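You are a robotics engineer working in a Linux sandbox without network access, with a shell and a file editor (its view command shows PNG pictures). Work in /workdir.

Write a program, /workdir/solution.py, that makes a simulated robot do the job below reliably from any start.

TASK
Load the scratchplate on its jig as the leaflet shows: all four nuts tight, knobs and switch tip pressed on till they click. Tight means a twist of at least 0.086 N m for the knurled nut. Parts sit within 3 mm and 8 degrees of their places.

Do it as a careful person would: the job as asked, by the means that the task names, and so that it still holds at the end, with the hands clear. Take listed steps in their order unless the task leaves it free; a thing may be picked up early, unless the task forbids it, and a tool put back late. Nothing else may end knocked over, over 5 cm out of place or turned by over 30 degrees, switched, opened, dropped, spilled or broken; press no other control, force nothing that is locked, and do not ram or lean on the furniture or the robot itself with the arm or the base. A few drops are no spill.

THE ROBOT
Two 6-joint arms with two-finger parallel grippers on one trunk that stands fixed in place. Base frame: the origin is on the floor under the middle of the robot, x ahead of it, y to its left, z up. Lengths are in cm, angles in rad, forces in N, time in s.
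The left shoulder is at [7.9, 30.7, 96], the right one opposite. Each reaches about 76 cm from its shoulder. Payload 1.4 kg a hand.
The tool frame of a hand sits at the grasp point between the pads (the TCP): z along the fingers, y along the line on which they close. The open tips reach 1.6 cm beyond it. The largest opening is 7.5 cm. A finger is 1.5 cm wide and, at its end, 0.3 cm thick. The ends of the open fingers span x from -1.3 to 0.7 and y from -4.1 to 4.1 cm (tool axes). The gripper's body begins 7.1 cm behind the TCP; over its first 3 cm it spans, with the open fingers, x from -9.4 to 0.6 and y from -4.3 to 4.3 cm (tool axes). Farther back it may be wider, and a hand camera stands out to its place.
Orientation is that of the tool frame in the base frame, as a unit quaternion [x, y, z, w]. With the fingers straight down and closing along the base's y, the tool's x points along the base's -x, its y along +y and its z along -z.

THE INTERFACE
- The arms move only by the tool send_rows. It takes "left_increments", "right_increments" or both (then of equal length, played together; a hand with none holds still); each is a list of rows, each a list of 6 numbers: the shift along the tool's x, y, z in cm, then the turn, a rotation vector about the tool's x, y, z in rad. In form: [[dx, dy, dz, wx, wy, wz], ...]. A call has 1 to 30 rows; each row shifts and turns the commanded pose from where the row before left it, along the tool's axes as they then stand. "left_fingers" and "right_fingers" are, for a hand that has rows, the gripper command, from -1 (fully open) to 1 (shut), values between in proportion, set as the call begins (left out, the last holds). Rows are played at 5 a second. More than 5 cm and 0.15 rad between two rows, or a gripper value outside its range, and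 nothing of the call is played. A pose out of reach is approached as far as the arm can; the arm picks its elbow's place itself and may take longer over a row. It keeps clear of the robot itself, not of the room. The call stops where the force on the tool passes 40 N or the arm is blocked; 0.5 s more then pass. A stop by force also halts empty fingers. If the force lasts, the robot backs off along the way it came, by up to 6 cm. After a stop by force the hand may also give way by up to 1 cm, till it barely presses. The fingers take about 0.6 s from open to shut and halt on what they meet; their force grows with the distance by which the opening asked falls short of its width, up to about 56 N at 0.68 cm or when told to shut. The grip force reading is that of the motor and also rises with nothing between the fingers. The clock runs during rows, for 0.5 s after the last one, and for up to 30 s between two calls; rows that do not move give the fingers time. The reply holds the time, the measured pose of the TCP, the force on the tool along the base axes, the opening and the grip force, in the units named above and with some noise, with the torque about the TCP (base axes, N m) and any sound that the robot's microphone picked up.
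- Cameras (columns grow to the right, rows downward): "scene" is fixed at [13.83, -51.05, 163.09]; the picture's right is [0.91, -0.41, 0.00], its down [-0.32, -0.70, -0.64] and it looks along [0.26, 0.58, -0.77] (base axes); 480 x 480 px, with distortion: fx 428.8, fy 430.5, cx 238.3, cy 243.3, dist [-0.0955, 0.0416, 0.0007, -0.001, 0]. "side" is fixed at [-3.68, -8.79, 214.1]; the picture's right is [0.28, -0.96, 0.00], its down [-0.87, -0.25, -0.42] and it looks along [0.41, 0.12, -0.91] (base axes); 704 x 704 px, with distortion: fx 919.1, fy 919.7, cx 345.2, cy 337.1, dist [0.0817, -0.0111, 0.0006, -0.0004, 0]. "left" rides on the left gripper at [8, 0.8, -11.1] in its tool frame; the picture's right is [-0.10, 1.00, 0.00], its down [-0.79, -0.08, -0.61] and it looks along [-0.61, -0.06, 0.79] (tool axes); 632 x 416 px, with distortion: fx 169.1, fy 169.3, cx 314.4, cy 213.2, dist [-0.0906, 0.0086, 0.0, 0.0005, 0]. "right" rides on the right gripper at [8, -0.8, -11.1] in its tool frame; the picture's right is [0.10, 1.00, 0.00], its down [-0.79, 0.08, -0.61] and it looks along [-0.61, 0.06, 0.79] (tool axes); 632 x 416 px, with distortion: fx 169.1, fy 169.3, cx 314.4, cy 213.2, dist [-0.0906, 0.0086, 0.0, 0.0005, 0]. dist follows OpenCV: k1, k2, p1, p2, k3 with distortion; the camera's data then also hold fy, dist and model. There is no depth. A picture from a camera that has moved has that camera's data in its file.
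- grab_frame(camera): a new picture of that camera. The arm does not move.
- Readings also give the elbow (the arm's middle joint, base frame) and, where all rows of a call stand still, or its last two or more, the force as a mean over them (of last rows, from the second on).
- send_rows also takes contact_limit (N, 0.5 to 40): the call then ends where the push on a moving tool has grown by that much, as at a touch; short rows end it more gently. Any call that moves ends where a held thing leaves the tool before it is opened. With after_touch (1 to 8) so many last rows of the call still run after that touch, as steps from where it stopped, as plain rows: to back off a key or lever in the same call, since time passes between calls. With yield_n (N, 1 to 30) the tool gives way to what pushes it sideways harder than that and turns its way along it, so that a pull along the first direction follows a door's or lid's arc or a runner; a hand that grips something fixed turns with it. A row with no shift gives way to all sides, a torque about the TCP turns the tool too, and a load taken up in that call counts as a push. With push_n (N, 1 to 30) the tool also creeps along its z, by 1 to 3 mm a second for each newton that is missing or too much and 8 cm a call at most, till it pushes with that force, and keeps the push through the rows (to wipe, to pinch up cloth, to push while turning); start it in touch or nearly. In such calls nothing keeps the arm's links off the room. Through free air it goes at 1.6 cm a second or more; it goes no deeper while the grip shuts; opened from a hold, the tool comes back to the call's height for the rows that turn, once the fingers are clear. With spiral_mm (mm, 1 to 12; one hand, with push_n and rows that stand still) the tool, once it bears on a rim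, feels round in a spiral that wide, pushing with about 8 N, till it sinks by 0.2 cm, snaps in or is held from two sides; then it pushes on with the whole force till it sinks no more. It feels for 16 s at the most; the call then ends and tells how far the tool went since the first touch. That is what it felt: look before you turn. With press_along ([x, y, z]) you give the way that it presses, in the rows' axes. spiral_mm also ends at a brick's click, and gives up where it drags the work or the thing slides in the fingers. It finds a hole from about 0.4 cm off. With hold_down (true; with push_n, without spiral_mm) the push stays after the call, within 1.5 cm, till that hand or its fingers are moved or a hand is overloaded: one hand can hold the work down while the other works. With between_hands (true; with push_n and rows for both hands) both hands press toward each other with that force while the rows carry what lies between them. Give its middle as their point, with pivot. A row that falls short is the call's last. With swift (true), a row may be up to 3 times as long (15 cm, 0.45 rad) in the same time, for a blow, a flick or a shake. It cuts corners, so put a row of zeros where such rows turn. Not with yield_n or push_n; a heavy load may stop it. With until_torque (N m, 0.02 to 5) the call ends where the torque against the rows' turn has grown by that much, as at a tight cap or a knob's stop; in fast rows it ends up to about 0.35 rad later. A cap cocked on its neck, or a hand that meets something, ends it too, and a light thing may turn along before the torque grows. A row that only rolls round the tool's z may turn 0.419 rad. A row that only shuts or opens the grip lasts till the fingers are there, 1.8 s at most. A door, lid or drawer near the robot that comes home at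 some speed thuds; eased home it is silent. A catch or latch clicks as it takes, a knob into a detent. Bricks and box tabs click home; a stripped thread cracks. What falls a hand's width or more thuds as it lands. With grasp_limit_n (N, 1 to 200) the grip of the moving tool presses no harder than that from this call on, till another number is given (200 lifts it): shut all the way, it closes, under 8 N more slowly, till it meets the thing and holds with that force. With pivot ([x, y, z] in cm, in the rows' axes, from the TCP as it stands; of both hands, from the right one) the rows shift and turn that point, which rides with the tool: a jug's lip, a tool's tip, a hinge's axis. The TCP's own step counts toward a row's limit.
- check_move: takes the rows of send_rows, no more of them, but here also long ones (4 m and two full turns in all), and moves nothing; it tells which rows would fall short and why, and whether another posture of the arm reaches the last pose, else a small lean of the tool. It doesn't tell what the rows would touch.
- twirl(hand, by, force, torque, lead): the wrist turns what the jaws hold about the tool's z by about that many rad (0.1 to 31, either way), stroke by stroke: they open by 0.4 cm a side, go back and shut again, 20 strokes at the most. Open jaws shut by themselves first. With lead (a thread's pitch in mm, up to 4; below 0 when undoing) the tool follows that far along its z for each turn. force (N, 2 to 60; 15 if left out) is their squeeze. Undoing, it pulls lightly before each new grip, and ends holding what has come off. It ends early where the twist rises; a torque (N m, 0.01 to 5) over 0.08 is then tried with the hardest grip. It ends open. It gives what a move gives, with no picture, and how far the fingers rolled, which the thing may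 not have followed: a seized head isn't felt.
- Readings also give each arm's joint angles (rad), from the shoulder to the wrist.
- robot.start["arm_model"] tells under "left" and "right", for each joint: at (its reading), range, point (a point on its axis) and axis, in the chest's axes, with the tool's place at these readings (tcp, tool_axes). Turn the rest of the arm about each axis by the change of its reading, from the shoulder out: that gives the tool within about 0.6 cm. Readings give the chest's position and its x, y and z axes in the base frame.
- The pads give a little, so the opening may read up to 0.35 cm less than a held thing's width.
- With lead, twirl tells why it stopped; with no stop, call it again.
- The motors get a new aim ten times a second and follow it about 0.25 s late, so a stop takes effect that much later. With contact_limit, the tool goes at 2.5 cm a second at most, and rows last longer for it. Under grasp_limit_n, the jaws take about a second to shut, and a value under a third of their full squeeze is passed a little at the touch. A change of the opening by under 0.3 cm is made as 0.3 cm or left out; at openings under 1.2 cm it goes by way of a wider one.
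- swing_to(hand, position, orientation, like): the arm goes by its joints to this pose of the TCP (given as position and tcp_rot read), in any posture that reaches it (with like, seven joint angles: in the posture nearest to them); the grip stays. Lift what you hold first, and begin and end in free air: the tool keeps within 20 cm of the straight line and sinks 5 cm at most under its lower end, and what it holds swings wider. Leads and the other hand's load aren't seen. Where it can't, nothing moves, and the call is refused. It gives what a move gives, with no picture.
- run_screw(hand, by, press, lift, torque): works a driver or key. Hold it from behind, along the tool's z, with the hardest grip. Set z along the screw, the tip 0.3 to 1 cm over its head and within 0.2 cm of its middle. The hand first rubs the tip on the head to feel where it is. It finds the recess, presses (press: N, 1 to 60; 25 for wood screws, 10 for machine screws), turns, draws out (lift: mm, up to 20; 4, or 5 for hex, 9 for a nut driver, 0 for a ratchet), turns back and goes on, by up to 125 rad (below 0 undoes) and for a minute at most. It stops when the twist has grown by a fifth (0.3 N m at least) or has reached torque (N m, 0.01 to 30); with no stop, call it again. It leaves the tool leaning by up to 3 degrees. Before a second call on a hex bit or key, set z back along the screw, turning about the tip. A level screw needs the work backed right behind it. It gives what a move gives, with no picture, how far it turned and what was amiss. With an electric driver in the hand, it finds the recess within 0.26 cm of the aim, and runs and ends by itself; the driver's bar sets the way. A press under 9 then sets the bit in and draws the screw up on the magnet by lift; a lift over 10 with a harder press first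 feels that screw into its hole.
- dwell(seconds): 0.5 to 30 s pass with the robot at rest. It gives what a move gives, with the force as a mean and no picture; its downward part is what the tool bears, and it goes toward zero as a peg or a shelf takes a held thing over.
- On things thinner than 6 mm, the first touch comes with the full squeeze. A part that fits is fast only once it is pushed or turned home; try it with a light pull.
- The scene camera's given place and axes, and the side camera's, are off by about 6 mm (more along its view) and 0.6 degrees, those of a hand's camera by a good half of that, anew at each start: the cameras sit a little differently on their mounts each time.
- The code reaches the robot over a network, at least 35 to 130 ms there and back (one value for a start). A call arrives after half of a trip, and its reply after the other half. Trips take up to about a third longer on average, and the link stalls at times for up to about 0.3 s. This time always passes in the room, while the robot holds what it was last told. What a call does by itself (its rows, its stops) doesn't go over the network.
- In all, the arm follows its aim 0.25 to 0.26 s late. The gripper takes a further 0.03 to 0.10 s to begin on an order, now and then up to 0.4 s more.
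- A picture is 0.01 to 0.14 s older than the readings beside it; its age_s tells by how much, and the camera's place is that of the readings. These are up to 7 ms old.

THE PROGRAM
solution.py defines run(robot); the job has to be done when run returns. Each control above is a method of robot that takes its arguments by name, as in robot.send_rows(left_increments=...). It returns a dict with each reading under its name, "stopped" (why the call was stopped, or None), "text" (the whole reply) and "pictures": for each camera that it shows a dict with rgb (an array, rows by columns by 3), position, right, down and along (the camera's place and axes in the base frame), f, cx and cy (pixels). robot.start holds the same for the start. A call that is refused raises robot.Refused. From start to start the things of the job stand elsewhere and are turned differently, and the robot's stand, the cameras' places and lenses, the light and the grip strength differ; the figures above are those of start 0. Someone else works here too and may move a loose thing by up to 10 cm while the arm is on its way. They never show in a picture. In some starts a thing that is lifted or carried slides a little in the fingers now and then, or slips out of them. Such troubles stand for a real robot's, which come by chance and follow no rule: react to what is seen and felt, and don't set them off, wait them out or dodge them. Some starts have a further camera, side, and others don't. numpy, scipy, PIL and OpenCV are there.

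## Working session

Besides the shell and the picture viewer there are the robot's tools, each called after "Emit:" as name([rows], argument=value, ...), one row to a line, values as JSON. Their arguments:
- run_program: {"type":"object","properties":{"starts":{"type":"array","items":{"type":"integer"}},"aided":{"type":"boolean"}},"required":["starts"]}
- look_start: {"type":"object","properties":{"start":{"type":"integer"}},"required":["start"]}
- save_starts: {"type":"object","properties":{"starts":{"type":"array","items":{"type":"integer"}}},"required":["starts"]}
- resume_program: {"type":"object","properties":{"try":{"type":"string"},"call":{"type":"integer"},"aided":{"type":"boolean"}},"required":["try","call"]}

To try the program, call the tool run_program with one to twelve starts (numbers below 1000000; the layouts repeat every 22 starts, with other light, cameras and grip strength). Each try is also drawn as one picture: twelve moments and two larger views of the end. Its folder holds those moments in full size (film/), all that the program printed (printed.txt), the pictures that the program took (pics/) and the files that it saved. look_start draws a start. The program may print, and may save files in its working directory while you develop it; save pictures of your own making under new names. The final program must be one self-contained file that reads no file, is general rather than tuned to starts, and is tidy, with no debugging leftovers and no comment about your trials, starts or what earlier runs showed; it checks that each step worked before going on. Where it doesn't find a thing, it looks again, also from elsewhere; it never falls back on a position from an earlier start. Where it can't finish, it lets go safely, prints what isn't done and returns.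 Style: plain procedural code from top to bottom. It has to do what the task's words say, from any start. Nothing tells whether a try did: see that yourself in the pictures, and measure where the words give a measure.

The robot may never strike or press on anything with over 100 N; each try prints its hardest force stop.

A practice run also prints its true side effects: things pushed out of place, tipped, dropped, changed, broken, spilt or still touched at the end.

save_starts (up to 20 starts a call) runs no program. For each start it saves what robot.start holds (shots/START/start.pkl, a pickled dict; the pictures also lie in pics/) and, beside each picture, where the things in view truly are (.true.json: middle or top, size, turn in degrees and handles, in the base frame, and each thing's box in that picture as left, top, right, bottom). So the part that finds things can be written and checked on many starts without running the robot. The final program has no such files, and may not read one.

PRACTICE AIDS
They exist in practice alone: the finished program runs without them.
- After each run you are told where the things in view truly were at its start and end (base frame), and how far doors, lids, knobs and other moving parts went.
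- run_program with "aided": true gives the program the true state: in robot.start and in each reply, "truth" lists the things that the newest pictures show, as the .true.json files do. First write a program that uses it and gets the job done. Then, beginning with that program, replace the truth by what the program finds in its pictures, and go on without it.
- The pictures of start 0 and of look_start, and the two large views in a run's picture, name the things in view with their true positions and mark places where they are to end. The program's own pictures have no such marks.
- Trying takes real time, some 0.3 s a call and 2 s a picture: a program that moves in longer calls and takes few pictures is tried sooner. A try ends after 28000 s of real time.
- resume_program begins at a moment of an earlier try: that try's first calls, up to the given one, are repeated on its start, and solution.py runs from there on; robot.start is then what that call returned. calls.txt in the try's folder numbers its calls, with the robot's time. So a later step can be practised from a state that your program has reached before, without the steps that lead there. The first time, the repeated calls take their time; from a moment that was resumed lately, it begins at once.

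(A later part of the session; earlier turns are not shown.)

```bash
cd /workdir; ls; ls src dev | head -150; wc -l src/*; cat build.sh final.sh
```

```text
__pycache__
build.sh
dev
final.sh
pics
runs
shots
solution.py
src
start0
v
dev:
ba.py
ba0.pkl
ba1.pkl
base.py
body.py
close.pkl
col.py
d1.py
det.py
det2.py
dims.py
dims2.py
e1.py
e2.py
e20.py
e21.py
e3.py
e4.py
e40.py
e41.py
e42.py
e43.py
e5.py
e6.py
e7.py
e8.py
e9.py
ed.py
empty.py
fing.pkl
fing.py
hooks.py
inst.pkl
inst.py
jigfit.py
k2.py
k3.py
k4.py
k5.py
kin0.py
kinfit.py
known0.pkl
known1.pkl
lg.sh
lib0.py
lint.py
m1.py
m18.py
mock.py
mock_extra.py
obs.pkl
obs2.pkl
off.py
p1.py
p2.py
reloc.py
s1.py
s2.py
s3.py
s4.py
seeks.pkl
shape_try.py
src_ctx10
src_ctx11
src_ctx12
src_ctx13
src_ctx14
src_ctx3
src_ctx4
src_ctx5
src_ctx6
src_ctx7
src_ctx8
src_ctx9
t1.py
t10.py
t11.py
t12.py
t13.py
t14.py
t15.py
t16.py
t17.py
t18.py
t19.py
t2.py
t20.py
t3.py
t4.py
t5.py
t6.py
t7.py
t8.py
t9.py
tail35.py
tip35.py
tipm.sh
tips.pkl
u1.py
u2.py
u3.py
w1.py
w10.py
w11.py
w12.py
w13.py
w14.py
w15.py
w16.py
w17.py
w18.py
w19.py
w2.py
w20.py
w21.py
w22.py
w23.py
w24.py
w25.py
w26.py
w27.py
w28.py
w29.py
w3.py
w30.py
w31.py
w32.py
w33.py
w34.py
w35.py
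w36.py
w37.py
w38.py
w39.py
w4.pkl
w4.py
w40.py
w41.py
w42.py
w43.py
w44.py
w45.py
w46.py
w47.py
w48.py
w5.pkl
w5.py
w50.py
w51.py
   368 src/a_core.py
   330 src/b_see.py
   664 src/c_parts.py
   538 src/d_plan.py
   447 src/e_hands.py
   206 src/f_job.py
   177 src/g_fasten.py
    38 src/h_run.py
  2768 total
#!/bin/bash
cd /workdir; cat src/[a-y]_*.py dev/hooks.py "$@" > solution.py; python3 -m py_compile solution.py
#!/bin/bash
cd /workdir; cat src/[a-y]_*.py | grep -v '^ *note(\|^ *checkpoint(' > solution.py; python3 -m py_compile solution.py; python3 dev/lint.py
```

```bash
cd /workdir; cat src/a_core.py
```

```text
"""Load a scratchplate on its jig with two soft arms and their hand cameras.

Lengths are in cm. Poses are 4 x 4 matrices. The bench frame has its origin on
the bench top under the middle of the jig, x toward the pickup slots, y to the
left, z up. Each arm calibrates itself against the jig from its own pictures.
"""
import cv2
import numpy as np
from scipy.spatial import ConvexHull
from scipy.spatial.transform import Rotation

rad = np.radians
SIDE = {"left": 1, "right": -1}
BENCH_HEIGHT = 74.0
JIG_TOP = 2.6
FULL_OPENING = 7.5
TIP_CORNER = np.array([0.6, 0.0, 1.6])
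FOREARM = np.hypot(24.5, 6.0)
FOREARM_ANGLE = np.arctan2(6.0, 24.5)

state = {}


class Trouble(Exception):
    """A step did not work out."""


class Dropped(Trouble):
    """The held part has left the fingers."""


class Blocked(Trouble):
    """The arm could not go where it was to go."""


# ---------------------------------------------------------------- geometry

def turn(axis, angle):
    """Pose that turns about one axis; angle may be an array."""
    angle = np.asarray(angle, float)
    pose = np.zeros(angle.shape + (4, 4))
    i, j = (axis + 1) % 3, (axis + 2) % 3
    pose[..., 3, 3] = pose[..., axis, axis] = 1
    pose[..., i, i] = pose[..., j, j] = np.cos(angle)
    pose[..., j, i] = np.sin(angle)
    pose[..., i, j] = -np.sin(angle)
    return pose


def shift(x, y=None, z=0.0):
    """Pose that shifts by three numbers, by a vector or by an array of vectors."""
    way = np.asarray(x, float) if y is None else np.stack(np.broadcast_arrays(x, y, z), -1)
    pose = np.zeros(way.shape[:-1] + (4, 4)) + np.eye(4)
    pose[..., :3, 3] = way
    return pose


def flat(x, y, yaw, z=0.0):
    return shift(x, y, z) @ turn(2, yaw)


def to_pose(six):
    pose = shift(six[:3])
    pose[:3, :3] = cv2.Rodrigues(np.array(six[3:6], float))[0]
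    return pose


def to_six(pose):
    return np.concatenate([pose[..., :3, 3], Rotation.from_matrix(pose[..., :3, :3]).as_rotvec()], -1)


def inv(pose):
    return np.linalg.inv(pose)


def apply(pose, points):
    """Points moved by a pose, or one point moved by an array of poses."""
    if pose.ndim > 2:
        return pose[..., :3, :3] @ np.asarray(points, float) + pose[..., :3, 3]
    return np.asarray(points, float) @ pose[:3, :3].T + pose[:3, 3]


def wrap(angle, period=2 * np.pi):
    return (angle + period / 2) % period - period / 2


def yaw_of(pose):
    return np.arctan2(pose[..., 1, 0], pose[..., 0, 0])


def norm(vector):
    return float(np.linalg.norm(vector))


def jacobian(function, x, step=1e-5):
    value = function(x)
    return value, np.stack([(function(x + step * e) - value) / step for e in np.eye(len(x))], -1)


DOWN = turn(1, np.pi).round()


def hand_pose(corner, heading, lean, bank=0.0):
    """Tool pose with the fingers' lower corner at a point, leaning out along a heading."""
    return shift(corner) @ turn(2, heading) @ turn(1, -lean) @ turn(0, bank) @ DOWN @ shift(-TIP_CORNER)


def hand_angles(pose):
    heading, pitch, bank = Rotation.from_matrix((pose @ DOWN)[:3, :3]).as_euler("ZYX")
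    return np.array([heading, -pitch, bank])


def corner_of(pose):
    return apply(pose, TIP_CORNER)


# -------------------------------------------------------------- kinematics

LINKS = [(shift(0, 0, 0), 2, 0.0), (shift(2, 0, 0), 1, 0.0), (shift(0, 0, 26.4), 1, -np.pi / 2),
         (shift(24.5, 0, 6), 1, -np.pi / 2), (shift(0, 0, -7.4), 0, 0.0), (shift(0, 0, 0), 2, 0.0)]
WRIST = np.array([-4.4, 0, -16.63])
FLANGE = shift(WRIST) @ DOWN
CAMERA_MOUNT = {"left": to_pose([8.054, 0.787, -11.067, -0.4963, -0.5480, 1.6015]),
                "right": to_pose([8.035, -0.799, -11.053, -0.5338, -0.4840, 1.4154])}

# Arm errors: base (6), joint offsets (6), sag of the pitch joints (3), tool (6).
ERROR_SPREAD = np.array([1.5, 1.5, 1.0, 0.006, 0.006, 0.02, 0.015, 0.015, 0.015, 0.035, 0.035, 0.035,
                         0.01, 0.01, 0.01, 0.1, 0.1, 0.1, 0.005, 0.005, 0.005])


def forward(hand, joints):
    pose = shift(6, 30 * SIDE[hand], 96)
    for i, (link, axis, zero) in enumerate(LINKS):
        pose = pose @ link @ turn(axis, joints[..., i] + zero)
    return pose @ FLANGE


def inverse(hand, pose):
    """Joint angles for read poses, and by how much the arm is too short for them."""
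    x, y, z = np.moveaxis(apply(pose, WRIST) - [6, 30 * SIDE[hand], 96], -1, 0)
    azimuth = np.arctan2(y, x)
    local = turn(2, -azimuth) @ pose
    swing = np.arcsin(np.clip(local[..., 1, 2], -1, 1))
    pitch = np.arctan2(local[..., 0, 2], -local[..., 2, 2])
    roll = yaw_of(turn(0, -swing) @ turn(1, pitch) @ local @ DOWN)
    out, up = np.hypot(x, y) - 2 - 7.4 * np.sin(pitch), z + 7.4 * np.cos(pitch)
    span = np.hypot(out, up)
    bend = np.arccos(np.clip((span ** 2 - 26.4 ** 2 - FOREARM ** 2) / (2 * 26.4 * FOREARM), -1, 1))
    shoulder = np.pi / 2 - np.arctan2(up, out) - np.arctan2(FOREARM * np.sin(bend), 26.4 + FOREARM * np.cos(bend))
    elbow = bend + FOREARM_ANGLE
    return np.stack([azimuth, shoulder, elbow, np.pi - shoulder - elbow - pitch, swing, roll], -1), span - 26.4 - FOREARM


def correction(hand, joints, errors):
    """What lies between the read tool pose and the true one, in the tool frame."""
    pitches = np.cumsum(joints[..., 1:4], -1)
    hand_load = np.sin(pitches[..., 2])
    forearm_load = np.sin(pitches[..., 1] - FOREARM_ANGLE) + 0.35 * hand_load
    bent = joints + errors[6:12]
    bent[..., 1:4] += errors[12:15] * np.stack(
        [np.sin(pitches[..., 0]) + 0.6 * forearm_load, forearm_load, hand_load], -1)
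    return inv(forward(hand, joints)) @ forward(hand, bent) @ to_pose(errors[15:21])


def true_pose(hand, read):
    """Bench pose of the tool for a read pose."""
    arm = state[hand]
    base = inv(state["bench"] @ to_pose(arm["errors"][:6]))
    return base @ read @ correction(hand, inverse(hand, read)[0], arm["errors"]) @ arm["drift"]


def read_pose(hand, pose):
    """The pose that the arm has to read for the tool to be at a bench pose."""
    arm = state[hand]
    wanted = read = state["bench"] @ to_pose(arm["errors"][:6]) @ pose @ inv(arm["drift"])
    for _ in range(3):
        read = wanted @ inv(correction(hand, inverse(hand, read)[0], arm["errors"]))
    return read


def slack(hand, read):
    """Room left to the nearest limit of the arm, in rad; below zero is out of reach."""
    joints, short = inverse(hand, read)
    _, shoulder, elbow, pitch, swing, roll = np.moveaxis(joints, -1, 0)
    return np.min([elbow - 0.52 - 0.05 * np.maximum(short, 0), 2.85 - elbow, shoulder + 0.7, 1.50 - abs(pitch),
                   1.45 - abs(swing), 2.03 - abs(roll)], 0)


def calibrate(hand):
    """Fit the arm's errors to all camera poses that were measured against the jig."""
    arm = state[hand]
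    sights = arm["sights"][:12] + arm["sights"][12:][-60:]
    reads, cameras, weights = (np.array(column) for column in zip(*sights))
    joints = np.array([inverse(hand, read)[0] for read in reads])
    seen = inv(cameras)

    def misses(errors):
        tool = inv(state["bench"] @ to_pose(errors[:6])) @ reads @ correction(hand, joints, errors)
        return np.einsum("nij,nj->ni", weights, to_six(seen @ tool @ arm["mount"]))

    for _ in range(3):
        miss, slope = jacobian(misses, arm["errors"])
        trust = 1 / np.sqrt(1 + (miss ** 2).sum(1) / 20) if len(sights) > 3 else np.ones(len(sights))
        rows = (slope * trust[:, None, None]).reshape(-1, len(ERROR_SPREAD))
        arm["errors"] = arm["errors"] - np.linalg.solve(
            rows.T @ rows + np.diag(ERROR_SPREAD ** -2),
            rows.T @ (miss * trust[:, None]).ravel() + arm["errors"] / ERROR_SPREAD ** 2)


# ------------------------------------------------------------------ motion

SHAKE = np.array([0.004, 0.004, -0.007, 0.008, 0.009, 0.009])
LEAD_LIMIT = np.array([2.0, 2.0, 2.0, 0.08, 0.08, 0.08])
STIFFNESS = np.array([32000, 32000, 32000, 4000, 4000, 4000])  # of the joints, in N cm per rad


def reading(hand, name):
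    return state["reply"][hand + "_" + name]


def measured(hand):
    pose = shift(reading(hand, "position"))
    pose[:3, :3] = Rotation.from_quat(reading(hand, "tcp_rot")).as_matrix()
    return pose


def where(hand):
    """Bench pose of the tool, by the readings."""
    return true_pose(hand, measured(hand))


def play(hand, reads, opening=None, **options):
    """Send the tool through a list of read poses; False if it was stopped."""
    arm = state[hand]
    if opening is not None:
        options[hand + "_fingers"] = float(np.clip(1 - 2 * opening / FULL_OPENING, -1, 1))
    for first in range(0, len(reads), 30):
        rows = []
        for read in reads[first:first + 30]:
            row = to_six(inv(arm["command"]) @ read)
            rows.append([*row[:3].round(2).tolist(), *row[3:].round(4).tolist()])  # as the robot rounds them
            arm["command"] = arm["command"] @ to_pose(rows[-1])
        state["reply"] = state["robot"].send_rows(**{hand + "_increments": rows}, **options)
        state["heard"] += [line for line in state["reply"]["text"].split("\n") if "heard" in line]
        if state["reply"]["stopped"] or "out of reach" in state["reply"]["text"]:
            arm.update(command=measured(hand), aim=where(hand), lead=np.zeros(6), doubt=2.0)
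            if arm["held"] and "left the tool" in state["reply"]["text"]:
                raise Dropped(hand)
            return False
    return True


def between(start, end, step):
    """Tool poses from one to another, the fingertips going straight."""
    a, b = corner_of(start), corner_of(end)
    angles, change = hand_angles(start), wrap(hand_angles(end) - hand_angles(start))
    count = int(np.ceil(max(norm(b - a) / step, norm(change) / 0.12, 1)))
    shares = np.arange(1, count + 1)[:, None] / count
    return list(hand_pose(a + (b - a) * shares, *(angles + change * shares).T))


def fine_steps(hand, start, reads):
    """The same path with no row longer than the robot allows, and slower where the arm is nearly stretched."""
    path = []
    for read in reads:
        six, elbows = to_six(inv(start) @ read), inverse(hand, np.array([start, read]))[0][:, 2]
        bending = abs(elbows[1] - elbows[0]) / np.interp(elbows.min(), (0.6, 1.3), (0.03, 0.15))
        count = int(np.ceil(max(norm(six[:3]) / 4.5, norm(six[3:]) / 0.145, bending, 1)))
        path += [start @ to_pose(six * k / count) for k in range(1, count)] + [read]
        start = read
    return path


def shaken(hand, read, count=6, size=0.8):
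    """A dying shake of all joints, which frees them from their friction."""
    joints = inverse(hand, read)[0]
    rest = inv(forward(hand, joints)) @ read
    return [forward(hand, joints + SHAKE * share * (-1) ** k) @ rest
            for k, share in enumerate(np.linspace(size, 0.15, count))] + [read]


def commands(hand, poses):
    """What the arm has to be told for the tool to come to rest at bench poses."""
    arm = state[hand]
    reads = read_pose(hand, np.array(poses))
    if slack(hand, reads).min() < min(-0.12, slack(hand, arm["command"]) - 0.05):
        raise Blocked("a pose is out of reach")
    return shift(arm["lead"][:3]) @ reads @ to_pose([0, 0, 0, *arm["lead"][3:]])


def move(hand, *poses, step=3.0, wait=0, shake=0, rest=0, **options):
    """Move through bench poses. step is the way per row; wait, shake and rest are rows before and after."""
    arm = state[hand]
    path, last = [], arm["aim"]
    for pose in poses:
        path += between(last, pose, step)
        last = pose
    reads = fine_steps(hand, arm["command"], commands(hand, path))
    way = norm(corner_of(last) - corner_of(arm["aim"])) + 10 * norm(wrap(hand_angles(last) - hand_angles(arm["aim"])))
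    if shake:
        reads += shaken(hand, reads[-1], shake)
    arm.update(aim=last, hurried=not shake and rest < 3 and way > 1, doubt=arm["doubt"] + 0.03 + (way / 8) ** 2)
    return play(hand, [arm["command"]] * wait + reads + reads[-1:] * rest, **options)


def give(hand, read):
    """How the joints give way to one newton from below at the fingertips, and by how much these then rise."""
    levers = jacobian(lambda joints: corner_of(forward(hand, joints))[2], inverse(hand, read)[0])[1]
    return levers / STIFFNESS, levers @ (levers / STIFFNESS)


def pressing(hand, reads, depths):
    """Commands that lie some depths beyond read poses, in the way that makes the soft arm press straight down."""
    joints, ways = inverse(hand, reads)[0], np.array([np.divide(*give(hand, read)) for read in reads])
    return reads @ inv(forward(hand, joints)) @ forward(hand, joints - np.reshape(depths, (-1, 1)) * ways)


def glide(hand, poses, depths=0.0, shake=0.8):
    """Go through bench poses, one a row, with the joints kept loose; with depths the tool presses down there."""
    arm = state[hand]
    reads = pressing(hand, commands(hand, poses), depths)
    loose = [shaken(hand, read, 1, shake * (-1) ** k)[0] for k, read in enumerate(reads)]
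    arm["aim"], arm["hurried"] = poses[-1], False
    return play(hand, fine_steps(hand, arm["command"], loose + shaken(hand, reads[-1], 3, 0.7 * shake)))


def lag(hand):
    """By how much the tool falls short of its aim: a shift in base axes and a turn in its own."""
    wanted, got = read_pose(hand, state[hand]["aim"]), measured(hand)
    return np.concatenate([wanted[:3, 3] - got[:3, 3], to_six(inv(got) @ wanted)[3:]])


def learn(hand, most=1.0):
    """Add the lag of a tool in free air to the lead of its commands. Each move ends with some scatter, so average."""
    arm = state[hand]
    gain = min(most, arm["doubt"] / (arm["doubt"] + 1))
    arm["lead"] = np.clip(arm["lead"] + gain * lag(hand), -LEAD_LIMIT, LEAD_LIMIT)
    arm["doubt"] = gain


def settle(hand, *poses, within=0.1, tries=3, **options):
    """Move through poses in free air, and try the last one again till the readings agree with it."""
    for _ in range(tries):
        if not move(hand, *poses, shake=4, **options):
            return False
        miss = lag(hand)
        learn(hand)
        if norm(miss[:3] * [1, 1, 0.6]) < within and norm(miss[3:]) < within / 6:
            break
        poses, options = poses[-1:], {}
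    return True


def fingers(hand, opening, force=200.0, rows=3):
    """Set the opening; at zero the fingers shut with the given force. Returns the opening read."""
    play(hand, [state[hand]["command"]] * rows, opening, grasp_limit_n=float(force))
    return reading(hand, "gripper_width")


def begin(robot):
    state.clear()
    state.update(robot=robot, reply=robot.start, heard=[], bench=shift(0, 0, BENCH_HEIGHT), parts=[], wall=np.inf,
                 ground=0.0)
    for hand in SIDE:
        state[hand] = dict(errors=np.zeros(len(ERROR_SPREAD)), drift=np.eye(4), command=measured(hand), lead=np.zeros(6),
                           doubt=9.0, mount=CAMERA_MOUNT[hand], sights=[], finger_edges=[], hurried=False, held=None,
                           parked=False, practised=False, barred=[])
        state[hand]["aim"] = where(hand)
```

```bash
cd /workdir; cat src/d_plan.py
```

```text
# ---------------------------------------------------------------- the room

POSTS = [(6.8, 10.4), (7.0, -5.6), (-6.2, 10.4)]
POST_TOP = 3.6
STAND = (0.0, -32.6)  # the middle of the two rails on which the plate can be set down
MAP_CELL = 0.1
MAP_X, MAP_Y = np.arange(-45, 30, MAP_CELL), np.arange(-70, 40, MAP_CELL)
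MARGINS = (0.1, 0.25, 0.5)

# The robot's own beam and its left pedestal as boxes. Balls round the wrist and round the hand: their middles, and
# the radii that they need toward the robot and toward the wall.
ROBOT_BOXES = np.array([[(-6, -42.6, 78.7), (15.1, 42.6, 85)], [(-6, 24.4, 80), (9.6, 35.6, 98.5)]])
WRIST_BALLS = [((0, 0, 0), 4.3, 3.3), ((4.5, 0, 0), 4.3, 3.5), ((0, 0, 7.4), 4.3, 4.0)]
HAND_BALLS = [((8.5, 0, -11.5), 3.3, 2.1)] + [((x, side * y, z), *radii) for side in (1, -1) for x, y, z, *radii in (
    (0, 4, -8.5, 3.7, 1.5), (-8.5, 4, -8.5, 3.7, 1.5), (0, 3.5, 0.5, 2.7, -np.inf), (-3, 4.5, -4, 2.85, -np.inf))]


def cells(points):
    return (np.clip((points[..., 0] - MAP_X[0]) / MAP_CELL + 0.5, 0, len(MAP_X) - 1).astype(int),
            np.clip((points[..., 1] - MAP_Y[0]) / MAP_CELL + 0.5, 0, len(MAP_Y) - 1).astype(int))


def round_kernel(radius):
    return cv2.getStructuringElement(cv2.MORPH_ELLIPSE, (2 * int(round(radius / MAP_CELL)) + 1,) * 2)


def paint(parts):
    """A map of the heights of the jig and of some parts."""
    blocks = [(JIG_TOP, JIG_OUTLINE)] + [(POST_TOP, disc(1.2, post)) for post in POSTS]
    for part in parts:
        for solid in bodies(part["kind"]):
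            points = apply(part["pose"], corners(solid))
            blocks.append((points[:, 2].max(), points[:, :2]))
    heights = np.zeros((len(MAP_X), len(MAP_Y)), np.float32)
    for height, outline in sorted(blocks, key=lambda block: block[0]):
        spots = np.round((outline - [MAP_X[0], MAP_Y[0]])[:, ::-1] / MAP_CELL * 16).astype(np.int32)
        cv2.fillConvexPoly(heights, cv2.convexHull(spots), float(height), shift=4)
    return heights


def level_tops():
    """A map of the heights of what a part can lie on."""
    return paint([part for part in state["parts"] if part["kind"] in ("plate", "strip")])


def support(point):
    return float(level_tops()[cells(np.asarray(point))])


def map_room(views):
    """Find the bare bench top, the wall at its side, and what else stands on it."""
    layers = [colour_layer([view], "green", 0.0, MAP_X[::4], MAP_Y[::4]) for view in views]
    green = cv2.resize(np.sort(layers, 0)[-2], (len(MAP_Y), len(MAP_X))) > 0.45
    near = (MAP_X > -22) & (MAP_X < 5)
    state["wall"] = MAP_Y[green[near].mean(0) > 0.4].max(initial=14.0) + 0.3
    front = MAP_X[green[:, (MAP_Y > -40) & (MAP_Y < 14)].mean(1) > 0.5].min(initial=-10.0)
    known = cv2.dilate(paint(state["parts"]), round_kernel(1.5)) + cv2.dilate(paint([]), round_kernel(4.0)) > 0
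    other = (~green & ~known & (MAP_X > front + 1.5)[:, None] & (MAP_Y < state["wall"] - 1.5)).astype(np.uint8)
    thin, bulky = (cv2.morphologyEx(other, cv2.MORPH_OPEN, round_kernel(radius)) for radius in (0.4, 1.5))
    state["stand"] = paint([part for part in state["parts"] if part["kind"] == "plate"]) > paint([])
    state["ground"] = np.minimum(2.5 * MAP_CELL * cv2.distanceTransform(bulky, cv2.DIST_L2, 3)
                                 + np.float32(0.7) * thin, 14)
    state["ground"][:, MAP_Y > state["wall"]] = 99
    loose = [part for part in state["parts"] if part["kind"] not in ("plate", "strip")]
    state["bare"] = green | (cv2.dilate(paint(loose) - paint([]), round_kernel(1.0)) > 0) & (state["ground"] == 0)


def height_maps(but=None):
    """Heights of everything but one part, widened by each of the margins."""
    heights = np.maximum(state["ground"], paint([part for part in state["parts"] if part is not but]))
    return [cv2.dilate(heights, round_kernel(margin)) for margin in MARGINS]


def finger_probes(levels, spacing):
    rows = []
    for z in levels:
        back, thick = (np.interp(-z, (-1.6, 1.16, 4.84, 7), values)
                       for values in ((-0.5, -2.9, -6.3, -7.5), (0.28, 0.76, 2.3, 2.6)))
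        rows += [(0.63, 0, z), (0.63, thick / 2, z), (back, 0, z)]
        rows += [(0.63 + share * (back - 0.63), thick + share * (0.28 - thick), z)
                 for share in np.linspace(0, 1, int((0.63 - back) / spacing) + 2)]
    return np.array(rows)


TIP_PROBES = finger_probes((1.6, 1.3, 1.0, 0.6, 0.2, -0.3, -0.8, -1.4), 0.3)
ROOT_PROBES = finger_probes(np.arange(-2.0, -7.0, -0.8), 0.9)
BODY_PROBES = np.array([(x, y, z) for x in np.linspace(0.7, -9.4, 7) for y in np.linspace(-4.6, 4.6, 7) for z in (-7, -10.2)]
                       + [(x, y, -6.6) for x in (0.7, -1, -3) for y in (-5, 5)]
                       + [(-9.6, y, z) for y in np.linspace(-4.6, 4.6, 9) for z in (-7.3, -8.0, -8.7, -9.4)]
                       + [(x, y, z) for x, z in ((3, -10.5), (5, -10.8), (7, -11.2), (9.0, -10.3), (10.5, -12.2)) for y in (-2.1, 0, 2.1)])


def clearance(poses, opening, maps, extra=np.zeros((0, 3))):
    """How many of the margins the hand, and extra points in its frame, keep at each pose."""
    def clear(points, layers, gap):
        spots = np.einsum("kij,nj->kni", poses[:, :3, :3], points) + poses[:, None, :3, 3]
        index = cells(spots)
        return sum((spots[..., 2] > layer[index] + gap).all(1).astype(int) for layer in layers)

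    tips, roots = (np.vstack([on_finger(probes, side, opening) for side in (1, -1)]) for probes in (TIP_PROBES, ROOT_PROBES))
    return (clear(np.vstack([tips, extra]), maps, 0.02) * clear(roots, maps[2:], 0.2)
            * clear(BODY_PROBES, maps[2:], 0.4))


def arm_room(hand, poses):
    """The arm's slack at bench poses; negative also where it would meet the wall or the robot, or was blocked lately."""
    reads = read_pose(hand, poses)
    joints = inverse(hand, reads)[0]
    link = shift(apply(reads, WRIST)) @ turn(2, joints[:, 0]) @ turn(1, joints[:, 1:4].sum(1) - np.pi)
    room, bench = slack(hand, reads), inv(state["bench"] @ to_pose(state[hand]["errors"][:6]))
    for frames, balls in ((link, WRIST_BALLS), (reads, HAND_BALLS)):
        for point, to_robot, to_wall in balls:
            middle = apply(frames, point)
            mirrored = middle * [1, SIDE[hand], 1]
            gaps = [np.linalg.norm(mirrored - np.clip(mirrored, *block), axis=1) - to_robot for block in ROBOT_BOXES]
            room = np.minimum(room, 0.15 * np.min(gaps + [state["wall"] - apply(bench, middle)[:, 1] - to_wall], 0))
    for posture in state[hand]["barred"]:
        room = np.minimum(room, np.linalg.norm(joints - posture, axis=1) - 0.08)
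    return room


def raised(pose, by):
    return shift(0, 0, by) @ pose


def merit(hand, poses, opening, maps):
    """How good tool poses are to come down to; minus infinity where they are not possible."""
    scores = np.full(len(poses), -np.inf)
    room = arm_room(hand, poses)
    good = np.flatnonzero(room > 0.08)
    if len(good):
        room = np.minimum(room[good], arm_room(hand, raised(poses[good], 6)) + 0.05)
        margins = clearance(poses[good], opening, maps) * (room > 0.08)
        scores[good] = np.array([-np.inf, -2.0, -0.7, 0.0])[margins] + 5 * (np.minimum(room, 0.4) - 0.4)
    return scores


# ------------------------------------------------------------------ travel

PARKING = {"left": (28, 30, 95), "right": (28, -38, 95)}


def outward(hand, point):
    """The heading from an arm's shoulder to a bench point."""
    way = np.asarray(point)[:2] - apply(inv(state["bench"]), [6, 30 * SIDE[hand], 96])[:2]
    return np.arctan2(way[1], way[0])


def easiest(hand, corner, heading=None):
    """The pose at a place that the arm takes most easily."""
    leans = np.arange(-0.5, 0.9, 0.1)
    poses = hand_pose(corner, outward(hand, corner) if heading is None else heading, leans)
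    return poses[np.argmax(np.minimum(arm_room(hand, poses), 0.45) - 0.1 * abs(leans - 0.15))]


def held_probes(hand):
    part = state[hand]["held"]
    if part is None:
        return np.zeros((0, 3))
    return apply(part["grip"], np.vstack([edge_points(solid["outline"], height, 0.5)[:, 0] for solid in bodies(part["kind"])
                                          for height in (solid["bottom"], solid["top"])]))


def by_joints(hand, start, end):
    """Bench poses between two, with all joints turning evenly."""
    first, last = inverse(hand, read_pose(hand, np.array([start, end])))[0]
    count = int(max(norm(corner_of(end) - corner_of(start)) / 2.6, norm(last - first) / 0.12)) + 2
    return list(true_pose(hand, forward(hand, np.linspace(first, last, count + 1)[1:-1])))


def crossings(hand, up, over):
    """Ways from one pose to another, as lists of poses between them, the plainest first."""
    yield []
    yield by_joints(hand, up, over)
    middle = (corner_of(up) + corner_of(over)) / 2
    for nearer, higher in ((0, 0), (0, 4), (8, 4), (16, 8)):
        via = easiest(hand, middle + apply(turn(2, outward(hand, middle)), (-nearer, 0, higher)))
        yield by_joints(hand, up, via) + [via] + by_joints(hand, via, over)


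def free_way(hand, goal, opening):
    """A way straight up, across at a safe height and straight down to a pose, as a list of poses; None if there is none."""
    arm = state[hand]
    start, maps, extra = arm["aim"], height_maps(arm["held"]), held_probes(hand)
    floor = min(0.03, arm_room(hand, np.array([start, goal])).min() - 0.03)

    def free(poses, width, below, margins):
        return arm_room(hand, poses).min() > floor and clearance(raised(poses, -below), width, maps, extra).min() >= margins

    widths = np.linspace(reading(hand, "gripper_width"), opening, 5)
    for caution in ((0.7, 3), (0.3, 1)):
        for height in (0, 4, 5.5, 7, 8.5, 10, 12, 15, 19):
            up, over = (raised(end, max(0, height - corner_of(end)[2])) for end in (start, goal))
            if free(over[None], opening, *caution) and all(free(up[None], width, *caution) for width in widths):
                for via in crossings(hand, up, over):
                    way = [up] + via + [over]
                    if free(np.array(sum((between(p, q, 0.7) for p, q in zip(way, way[1:])), [])), opening, *caution):
                        return way + [over, goal] * int(height > corner_of(goal)[2])
    return None


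def travel(hand, goal, opening=None, settled=True):
    """Go to a pose by a free way, and set the fingers at its top."""
    arm, before = state[hand], reading(hand, "gripper_width")
    way = free_way(hand, goal, before if opening is None else opening)
    if way is None:
        raise barring(hand, goal, "there is no free way")
    arm["parked"], resets = False, opening is not None and abs(opening - before) > 0.8
    if not resets or np.allclose(way[0], arm["aim"]) or move(hand, way[0]):
        poses, options = way[:1] + way, dict(opening=opening, wait=1 * resets)
        if settle(hand, *poses, within=0.15, **options) if settled else move(hand, *poses, **options):
            return
    raise barring(hand, goal, "the arm was stopped on its way")


def barring(hand, goal, why):
    """Keep the planning away from a pose that the arm did not get to; returns the exception that says so."""
    state[hand]["barred"].append(inverse(hand, read_pose(hand, goal))[0])
    return Blocked(why)


def back_off():
    """After an arm was blocked, move it a little: up if it is low, else to where it has most room."""
    for hand in SIDE:
        if not state[hand]["parked"]:
            here = where(hand)
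            ways = np.array([(0, 0, 3)] if corner_of(here)[2] < 7 else
                            [(x, y, z) for x in (-2, 0, 2) for y in (-2, 0, 2) for z in (0, 2)])
            way = state["bench"][:3, :3] @ ways[np.argmax(arm_room(hand, shift(ways) @ here))]
            play(hand, [shift(way * share) @ state[hand]["command"] for share in (0.3, 0.7, 1, 1)])
            state[hand]["aim"] = where(hand)


def park(hand):
    """Put an arm up and out of the other one's way."""
    if not state[hand]["parked"]:
        goal = true_pose(hand, hand_pose(PARKING[hand], 0, 0))
        halfway = (corner_of(state[hand]["aim"]) + corner_of(goal)) / 2
        if corner_of(state[hand]["aim"])[2] < 14:
            travel(hand, easiest(hand, [*halfway[:2], 15.0]), settled=False)
        move(hand, goal, step=4)
        state[hand]["parked"] = True


# ------------------------------------------------------------------- grips

PAD = np.array([(0.62, 0, 1.6), (-0.49, 0, 1.57), (-1.3, 0, 0.64), (-1.3, 0, -1.16), (0.64, 0, -1.16)])
ALONG, ACROSS, ANY_WAY = (0, np.pi), (-np.pi / 2, np.pi / 2), np.arange(24) * np.pi / 12

LEANS = (*np.arange(-0.6, 0.65, 0.1), *np.arange(0.7, 1.01, 0.05))
HANDY = (-18, -5)
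OFF_MIDDLE = (0, -1.2, 1.2, -2.0, 2.0, -2.6, 2.6)

# Where each kind may be held: the place (x, y), the lowest point of the fingers, the height of the contact,
# the width, the headings, and how much worse it is than the best grip.
GRIPS = {
    "pickup": [(x, 0, 0.65, 1.55, 1.39, ALONG, 0.5 * abs(x)) for x in OFF_MIDDLE] + [(0, 0, 0.65, 1.55, 6.6, ACROSS, 1.5)],
    "cap": [(x, 0, floor, contact, 1.84, ALONG, worse + 0.5 * abs(x)) for x in OFF_MIDDLE
            for floor, contact, worse in ((0.6, 1.3, 0), (1.15, 1.55, 1.2))] + [(0, 0, 0.6, 1.3, 6.98, ACROSS, 2.0)],
    "switch": [(0, 0, 1.75, 2.25, 1.76, ALONG, 0), (0, 0, 1.75, 2.25, 1.53, ACROSS, 0), (0, 0, 2.62, 3.0, 0.87, ANY_WAY, 1.2)],
    "jack": [(0, 0, 1.4, 1.9, 1.85, ALONG, 0), (0, 0, 1.4, 1.9, 2.35, ACROSS, 0), (0, 0, 2.28, 2.7, 0.91, ANY_WAY, 1.2)],
    "pot": [(0, 0, 0.55, 1.0, 2.38, np.add.outer(ALONG, (-0.2, 0, 0.2)).ravel(), 0),
            (0, 0, 1.42, 1.9, 0.86, ANY_WAY, 0.5)],
    "plate": [(0.4, 4.8, -0.3, 0.1, 3.68, (0,), 0.3), (0.4, -0.8, -0.3, 0.1, 3.68, (0,), 0)],
    "nut": [(0, 0, -0.2, 0.2, 1.52, ANY_WAY, 0), (0, 0, 0.04, 0.25, 1.52, ANY_WAY, 0.6)],
    "knob": [(0, 0, 0.35, 0.8, 1.9, ANY_WAY, 0)],
    "tip": [(0, 0, 0.5, 0.9, 0.84, ANY_WAY, 0)],
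}


def pad_pose(lean, floor, contact):
    """Tool pose, heading along x, whose pads end at a floor and have their middle on the z axis at the contact."""
    pose = hand_pose((0, 0, 0), 0, lean)
    outline = apply(pose, PAD)
    pose, outline = raised(pose, floor - outline[:, 2].min()), outline + [0, 0, floor - outline[:, 2].min()]
    crossings = [p[0] + (q[0] - p[0]) * (contact - p[2]) / (q[2] - p[2])
                 for p, q in zip(outline, np.roll(outline, -1, 0)) if (p[2] - contact) * (q[2] - contact) < 0]
    lowest = outline[outline[:, 2] < floor + (contact - floor) / 3, 0].mean()
    return shift(-(0.7 * np.mean(crossings) + 0.3 * lowest), 0, 0) @ pose


def grips(kind, tight):
    """Ways to hold a kind: tool poses in its frame, widths and merits. tight adds poorer ones for narrow places."""
    offsets = [(0, 0)] + [(-0.33, 0), (0.3, 0), (0, 0.35), (-0.33, 0.35)] * tight
    rows = [(flat(x, y, heading) @ shift(forth, 0, up) @ pad_pose(lean, floor, contact), width,
             -worse - 0.8 * abs(lean - 0.15) - 2 * (abs(forth) + up) - 40 * max(0, lean - 0.72) ** 2 * (kind == "plate"))
< truncated lines 289-294 >
...es, openings, maps):
    scores = np.zeros(len(poses))
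    for opening in np.unique(openings):
        scores[openings == opening] = merit(hand, poses[openings == opening], min(opening, FULL_OPENING), maps)
    return scores


def approaches(hand, pose, ways, maps, slants=()):
    """For each way to hold a part at a pose: the merit, the tool's pose and its opening when it comes down.

    The hand may also come at one of some slants, rolled and turned; the part then rights itself between the pads."""
    tools, widths = pose @ ways[0], ways[1]
    options = [(0.0, tools, widths + 1.1), (-0.8, tools, widths + 0.6)]
    options += [(np.where(widths < 3, -2.0, -np.inf), tools @ shift(0, aside, 0), widths + 1.2) for aside in (-0.48, 0.48)]
    pads = shift(apply(tools, (0, 0, 1.3))) @ turn(2, np.arctan2(tools[:, 1, 1], tools[:, 0, 1]) - np.pi / 2)
    may_sink = np.clip(corner_of(tools)[:, 2] - pose[2, 3] - 0.05, 0, 0.4)
    for bank, skew in slants:
        for gap, worse in ((1.2, 0.8), (0.8, 2.0)):
            openings = widths + gap + 2 * abs(skew)
            lifts = shift(0, 0, np.maximum(openings / 2 * np.sin(abs(bank)) - may_sink, 0))
            options.append((np.where(widths < 3, -worse - 18 * bank ** 2 - 4 * abs(skew), -np.inf),
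                            lifts @ pads @ turn(2, skew) @ turn(0, bank) @ inv(pads) @ tools, openings))
    scores = np.array([bonus + merits(hand, poses, openings, maps) for bonus, poses, openings in options])
    best = np.argmax(scores, 0), np.arange(len(tools))
    poses, openings = (np.array([option[k] for option in options])[best] for k in (1, 2))
    return scores[best], inv(pose) @ poses, openings


def slants_for(kind, tight):
    """The rolls and turns of the hand that a kind puts up with."""
    long = kind in ("pickup", "cap")
    banks = (-0.4, -0.22, 0, 0.22, 0.4) * long or (-0.52, -0.38, -0.22, 0.22, 0.38, 0.52) * (tight and kind not in ("plate", "nut"))
    return [(bank, skew) for bank in banks for skew in ((-0.4, -0.2, 0, 0.2, 0.4) if long and tight else (0,)) if bank or skew]


def twins(kind, pose):
    """The poses in which a kind looks the same."""
    return pose @ turn(2, np.arange(0, 2 * np.pi - 0.01, np.pi / 12 if kind in ROUND else PERIODS.get(kind, np.pi)))


def best_move(hand, start, targets, ways, maps):
    """The best way from some approaches to one of some targets; its merit is minus infinity if there is none."""
    scores, tools, openings = start
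    usable = np.flatnonzero(np.isfinite(scores))
    best = dict(merit=-np.inf)
    for target in targets if len(usable) else ():
        total = (scores + ways[2])[usable] + merits(hand, target @ ways[0][usable], ways[1][usable] + 0.6, maps)
        if total.max() > best["merit"]:
            k = usable[np.argmax(total)]
            best = dict(merit=total.max(), hand=hand, approach=tools[k], opening=min(openings[k], FULL_OPENING),
                        grip=ways[0][k], width=ways[1][k], target=target)
    return best


def footprint(kind, pose):
    """Points along the outline of a part as seen from above."""
    points = points_of(kind, pose)[:, :2]
    return edge_points(points[ConvexHull(points).vertices], 0, 0.4)[:, 0]


def free_places(kind, stance, maps, count=10):
    """Poses in which a kind, standing as it does about the origin, fits on the bare bench: a group for each handy spot."""
    room = cv2.distanceTransform((state["bare"] & (maps[0] == 0)).astype(np.uint8), cv2.DIST_L2, 3) * MAP_CELL
    outline = footprint(kind, stance)
    spots = np.stack(np.meshgrid(np.arange(-27, 6.0), np.arange(-46, 18.0), indexing="ij"), -1).reshape(-1, 2)
    spots, yaws = spots[room[cells(spots)] > 0.8], np.arange(12) * np.pi / 6
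    gaps = np.array([room[cells(spots[:, None] + apply(turn(2, yaw), outline)[:, :2])].min(1) for yaw in yaws]).T
    costs = np.linalg.norm(spots - HANDY, axis=1) - 5 * np.minimum(gaps, 2.0).mean(1)
    chosen = []
    for k in np.argsort(costs):
        if len(chosen) < count and gaps[k].max() > 0.5 and all(norm(spots[k] - spots[other]) > 5.5 for other in chosen):
            chosen.append(k)
    return [flat(*spots[k], yaws[gaps[k] > 0.5]) @ stance for k in chosen]


def stops(part, maps):
    """Groups of poses in which a part can be set down on its way, the likeliest group first."""
    kind = part["kind"]
    if kind == "plate":
        return [[resting(kind, STAND[0] + dx, STAND[1] + dy, yaw) for dy, yaw in ((0.8, 0), (1.5, 0), (1.3, -0.15), (0.7, -0.3))]
                for dx in (-2.6, -3.6)]
    period = 0.1 if kind in ROUND else PERIODS.get(kind, np.pi)
    return [group[(yaw_of(group) + 0.01) % (2 * np.pi) < period] for group in free_places(kind, np.eye(4), maps)]


def touches(part, spots, maps):
    """For each hand, the poses in which its shut fingertips rest on spots of a part, which spots, and their merits.

    Laid over on its side, the hand reaches farther."""
    angles = [(heading, lean, 0) for heading in np.arange(-1.2, 1.21, 0.2) for lean in np.arange(0.1, 0.95, 0.1)]
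    angles += [(-side * heading, 0, side * bank) for side in (1, -1) for heading in np.arange(0.9, 2.2, 0.1)
               for bank in np.arange(0.7, 1.16, 0.05)]
    index, (heading, lean, bank) = np.repeat(np.arange(len(spots)), len(angles)), np.tile(angles, (len(spots), 1)).T
    fingertip = shift(np.where(bank, 0.45, 0.4 * (not upright(part))), 0.28 * np.sign(bank))
    tools = {hand: hand_pose(spots[index], outward(hand, spots[0]) + heading, lean, bank) @ fingertip for hand in SIDE}
    return {hand: (tools[hand], index, merit(hand, tools[hand], 0.0, maps) - lean - 2 * abs(bank) - (hand == "right"))
            for hand in SIDE}


def best_stroke(part, options, bonuses, path, maps):
    """The best of some touches from which to follow a path, with a bonus for each spot."""
    best = dict(merit=-np.inf)
    for hand, (tools, index, starts) in options.items():
        likely = np.argsort(-starts - bonuses[index])[:150]
        scores = bonuses[index[likely]] + np.min([starts[likely]] + [
            merit(hand, shift(way) @ tools[likely], 0.0, maps) for way in path[::-(len(path) // 3 + 1)]], 0)
        if scores.max() > best["merit"]:
            best = dict(merit=scores.max(), hand=hand, path=path, approach=inv(part["pose"]) @ tools[likely[np.argmax(scores)]])
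    return best


def remoteness(room):
    """A map of how long the way is to an open place in front of the robot; narrow passages count for more."""
    costs = np.float32(MAP_CELL * np.interp(room, (0, 0.5, 3.5), (9, 4, 1)))
    goal = (room > 3) & (np.hypot(*np.meshgrid(MAP_X - HANDY[0], MAP_Y - HANDY[1], indexing="ij")) < 15)
    ways = np.float32(np.where(goal, 0, 999))
    for k in range(500):
        ways = np.minimum(ways, cv2.erode(ways, round_kernel(0.1) if k % 2 else None) + costs)
    return ways


def plan_drag(part, ease=None):
    """The best way to drag a part with the fingertips. ease(pose) tells how good a place is; else a less remote one is."""
    kind, pose, maps = part["kind"], part["pose"], height_maps(part)
    centre, base, top = centre_of(kind, pose), bodies(kind)[0], bodies(kind)[-1]
    level = support(centre)
    free = (maps[0] <= level).astype(np.uint8)
    room = (cv2.distanceTransform(free, cv2.DIST_L2, 3) - cv2.distanceTransform(1 - free, cv2.DIST_L2, 3)) * MAP_CELL
    floor = level_tops() == level if level else state["bare"] | (cv2.dilate(paint([]), round_kernel(4.0)) > 0)
    outline = footprint(kind, pose)
    flat_top = upright(part) and kind in ("pickup", "cap", "knob")
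    column = centre + np.outer(np.arange(3, -1, -0.02), (0, 0, 1))
    inside = np.any([(column @ planes[:, :3].T + planes[:, 3]).max(1) < 0 for planes in solids([part])], 0)
    spots = apply(pose, (top["rim"][:, 0] - 0.3 * top["rim"][:, 2])[::2] + [0, 0, top["top"]]) if flat_top else column[inside][:1]
    options, best, remote = touches(part, spots, maps), dict(merit=-np.inf), None if ease else remoteness(room)
    rolls = kind in ROUND + ("pot",) and not upright(part)
    for length in (3, 5.5, 8) + (1, 1.8) * rolls:
        for angle in np.arange(0, 2 * np.pi - 0.01, np.pi / (24 if rolls else 8)):
            way = np.array([np.cos(angle), np.sin(angle), 0])
            path = np.outer(np.linspace(0, length, int(length / 0.25)), way)
            gaps = room[cells(outline + path[:, None])].min(1)
            if gaps.min() < min(gaps[0], 0.15 + 0.35 * flat_top) - 0.1 or not floor[cells(centre + path[-1])]:
                continue
            ahead = apply(inv(pose), spots + 1.3 * way)
            topples = flat_top & ((ahead @ base["planes"][:-2, :3].T + base["planes"][:-2, 3]).max(1) > 0)
            rolls_off = rolls * 12 * max(0, length * norm(np.cross(way, pose[:3, 2])) - 0.8)
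            plan = best_stroke(part, options, np.where(topples, -np.inf, -1.5 - 0.1 * length - rolls_off), path, maps)
            if 0.5 * plan["merit"] > best["merit"]:
                onward = ease(shift(path[-1]) @ pose) if ease else -1.5 * remote[cells(centre + path[-1])]
                best = max(best, dict(plan, merit=0.5 * plan["merit"] + onward), key=lambda option: option["merit"])
    return best


def plan_tipping(part):
    """The best way to tip a fallen pickup or cap over one of its long edges with the fingertips, toward upright."""
    kind, pose, maps = part["kind"], part["pose"], height_maps(part)
    foot, crown = (bodies(kind)[k]["outline"][:, 1].max() for k in (0, -1))
    up, height, places = np.sign(pose[2, 1]), bodies(kind)[-1]["top"], np.arange(-2, 2.1)
    cases = ([((foot * up, 0.1), (-foot * up, 0), -up * np.arccos(pose[2, 2]))] if pose[2, 2] > -0.8 else
             [((0.85 * side, 0), (crown * side, height), side * np.pi / 2) for side in (1, -1)])
    plans = [dict(merit=-np.inf)]
    for touch, edge, angle in cases:
        poses = pose @ shift(0, *edge) @ turn(0, angle * np.r_[np.linspace(0, 0.68, 15), 1]) @ inv(shift(0, *edge))
        path = apply(poses[:-1], (0, *touch)) - apply(pose, (0, *touch))
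        if maps[0][cells(footprint(kind, poses[-1]))].max() <= support(centre_of(kind, pose)):
            options = touches(part, apply(pose, [(x, *touch) for x in places]), maps)
            plans.append(best_stroke(part, options, -0.4 * abs(places), np.vstack([path, path[-1] * [1.3, 1.3, 1]]), maps))
    return max(plans, key=lambda option: option["merit"])


def plan_move(part, target, tight=False):
    """The next move that brings a part to a target: straight there, or to a place where it can be taken anew."""
    kind, maps = part["kind"], height_maps(part)
    ways, targets = grips(kind, tight), twins(kind, target)
    starts = {hand: approaches(hand, part["pose"], ways, maps, slants_for(kind, tight)) for hand in SIDE}
    plan = dict(best_move("left", starts["left"], targets, ways, maps), final=True)
    for group in stops(part, maps) if plan["merit"] < -2.5 else ():
        for stop in group:
            firsts = [best_move(hand, starts[hand], twins(kind, stop), ways, maps) for hand in SIDE]
            first = max(firsts, key=lambda option: option["merit"] - 0.3 * (option.get("hand") == "right"))
            if first["merit"] - 1.0 > plan["merit"]:
                onward = max(best_move("left", approaches("left", stop, ways, maps), targets, ways, maps)["merit"], -9)
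                total = min(first["merit"], onward) + 0.3 * max(first["merit"], onward) - 1.0
                if total > plan["merit"]:
                    plan = dict(first, merit=total, final=False, onward=onward)
        if plan.get("onward", -9) > -1.6 and plan["merit"] > -8.0:
            break
    if tight:
        return plan

    def ease(pose):
        start = approaches("left", pose, ways, maps)
        return max(best_move("left", start, targets, ways, maps)["merit"], (start[0] + ways[2]).max() - 2, -7)

    if plan["merit"] < -3.2 and kind in ("pickup", "knob") and part.get("drags", 0) < 3:
        plan = max(plan, plan_drag(part, ease), key=lambda option: option["merit"])
    if plan["merit"] < -5:
        plan = max(plan, plan_move(part, target, True), key=lambda option: option["merit"])
    return plan


def plan_righting(part):
    """The next move for a fallen part: nearly a quarter turn toward upright, or to a place where there is room for that."""
    kind, pose, maps = part["kind"], part["pose"], height_maps(part)
    body = np.vstack([corners(solid) for solid in bodies(kind) if np.ptp(solid["outline"]) > 1 or kind == "tip"])
    top = pose[:3, 2] if pose[2, 2] > -0.8 else pose[:3, 1]
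    lying = grounded(kind, turn(2, -np.arctan2(top[1], top[0])) @ pose)
    low, high = apply(lying, body).min(0), apply(lying, body).max(0)
    lying, contact, (length, width, _) = shift(*-(low + high)[:2] / 2) @ lying, (low + high)[2] / 2, high - low
    standing = grounded(kind, turn(1, -1.3) @ lying, 0.05)
    rows = [(inv(lying) @ flat(x, 0, heading) @ pad_pose(lean, max(0.06, contact - 0.55), contact), size,
             -2 * x - 0.5 * abs(lean - 0.15) - 4 * max(0, -0.45 - lean) - (headings is ACROSS))
            for headings, size, places in ((ALONG, width, (0, 0.2, 0.4)), (ACROSS, length, (0,))) if size < 7
            for x in places for heading in headings for lean in np.arange(-0.65, 0.9, 0.05)]
    ways = [np.array(column) for column in zip(*rows)]
    turning = [ways[0], ways[1], np.where(ways[1] == width, ways[2], -np.inf)]

    def best(starts, targets, ways):
        return max((best_move(hand, starts[hand], targets, ways, maps) for hand in SIDE),
                   key=lambda option: option["merit"] - 0.7 * (option.get("hand") == "right"))

    groups, rising = free_places(kind, lying, maps, 6), inv(lying) @ standing
    starts = {hand: approaches(hand, pose, ways, maps) for hand in SIDE}
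    plan = best(starts, [stop @ rising for group in groups for stop in group], turning)
    starts = {hand: approaches(hand, pose, ways, maps, [(0, -0.3), (0, 0.3)]) for hand in SIDE}
    for group in groups:
        for stop in group if plan["merit"] < -3.5 else ():
            first = best(starts, [stop], ways)
            if first["merit"] - 1.5 > plan["merit"]:
                onward = best({hand: approaches(hand, stop, ways, maps) for hand in SIDE}, group @ rising, turning)
                if min(first["merit"], onward["merit"]) - 1.5 > plan["merit"]:
                    plan = dict(first, merit=min(first["merit"], onward["merit"]) - 1.5)
    return dict(plan, final=False)


def plan_next(part, target):
    """The next move for a part, however it lies. One that cannot be taken where it is gets dragged elsewhere."""
    kind = part["kind"]
    if upright(part):
        plan = plan_move(part, target)
    else:
        plan = plan_tipping(part) if kind == "pickup" else plan_righting(part)
        if kind == "cap" and (plan["merit"] < -4 or part.get("misses", 0) > 2):
            plan = plan_tipping(part)
    return plan if np.isfinite(plan["merit"]) or kind == "plate" else plan_drag(part)
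```

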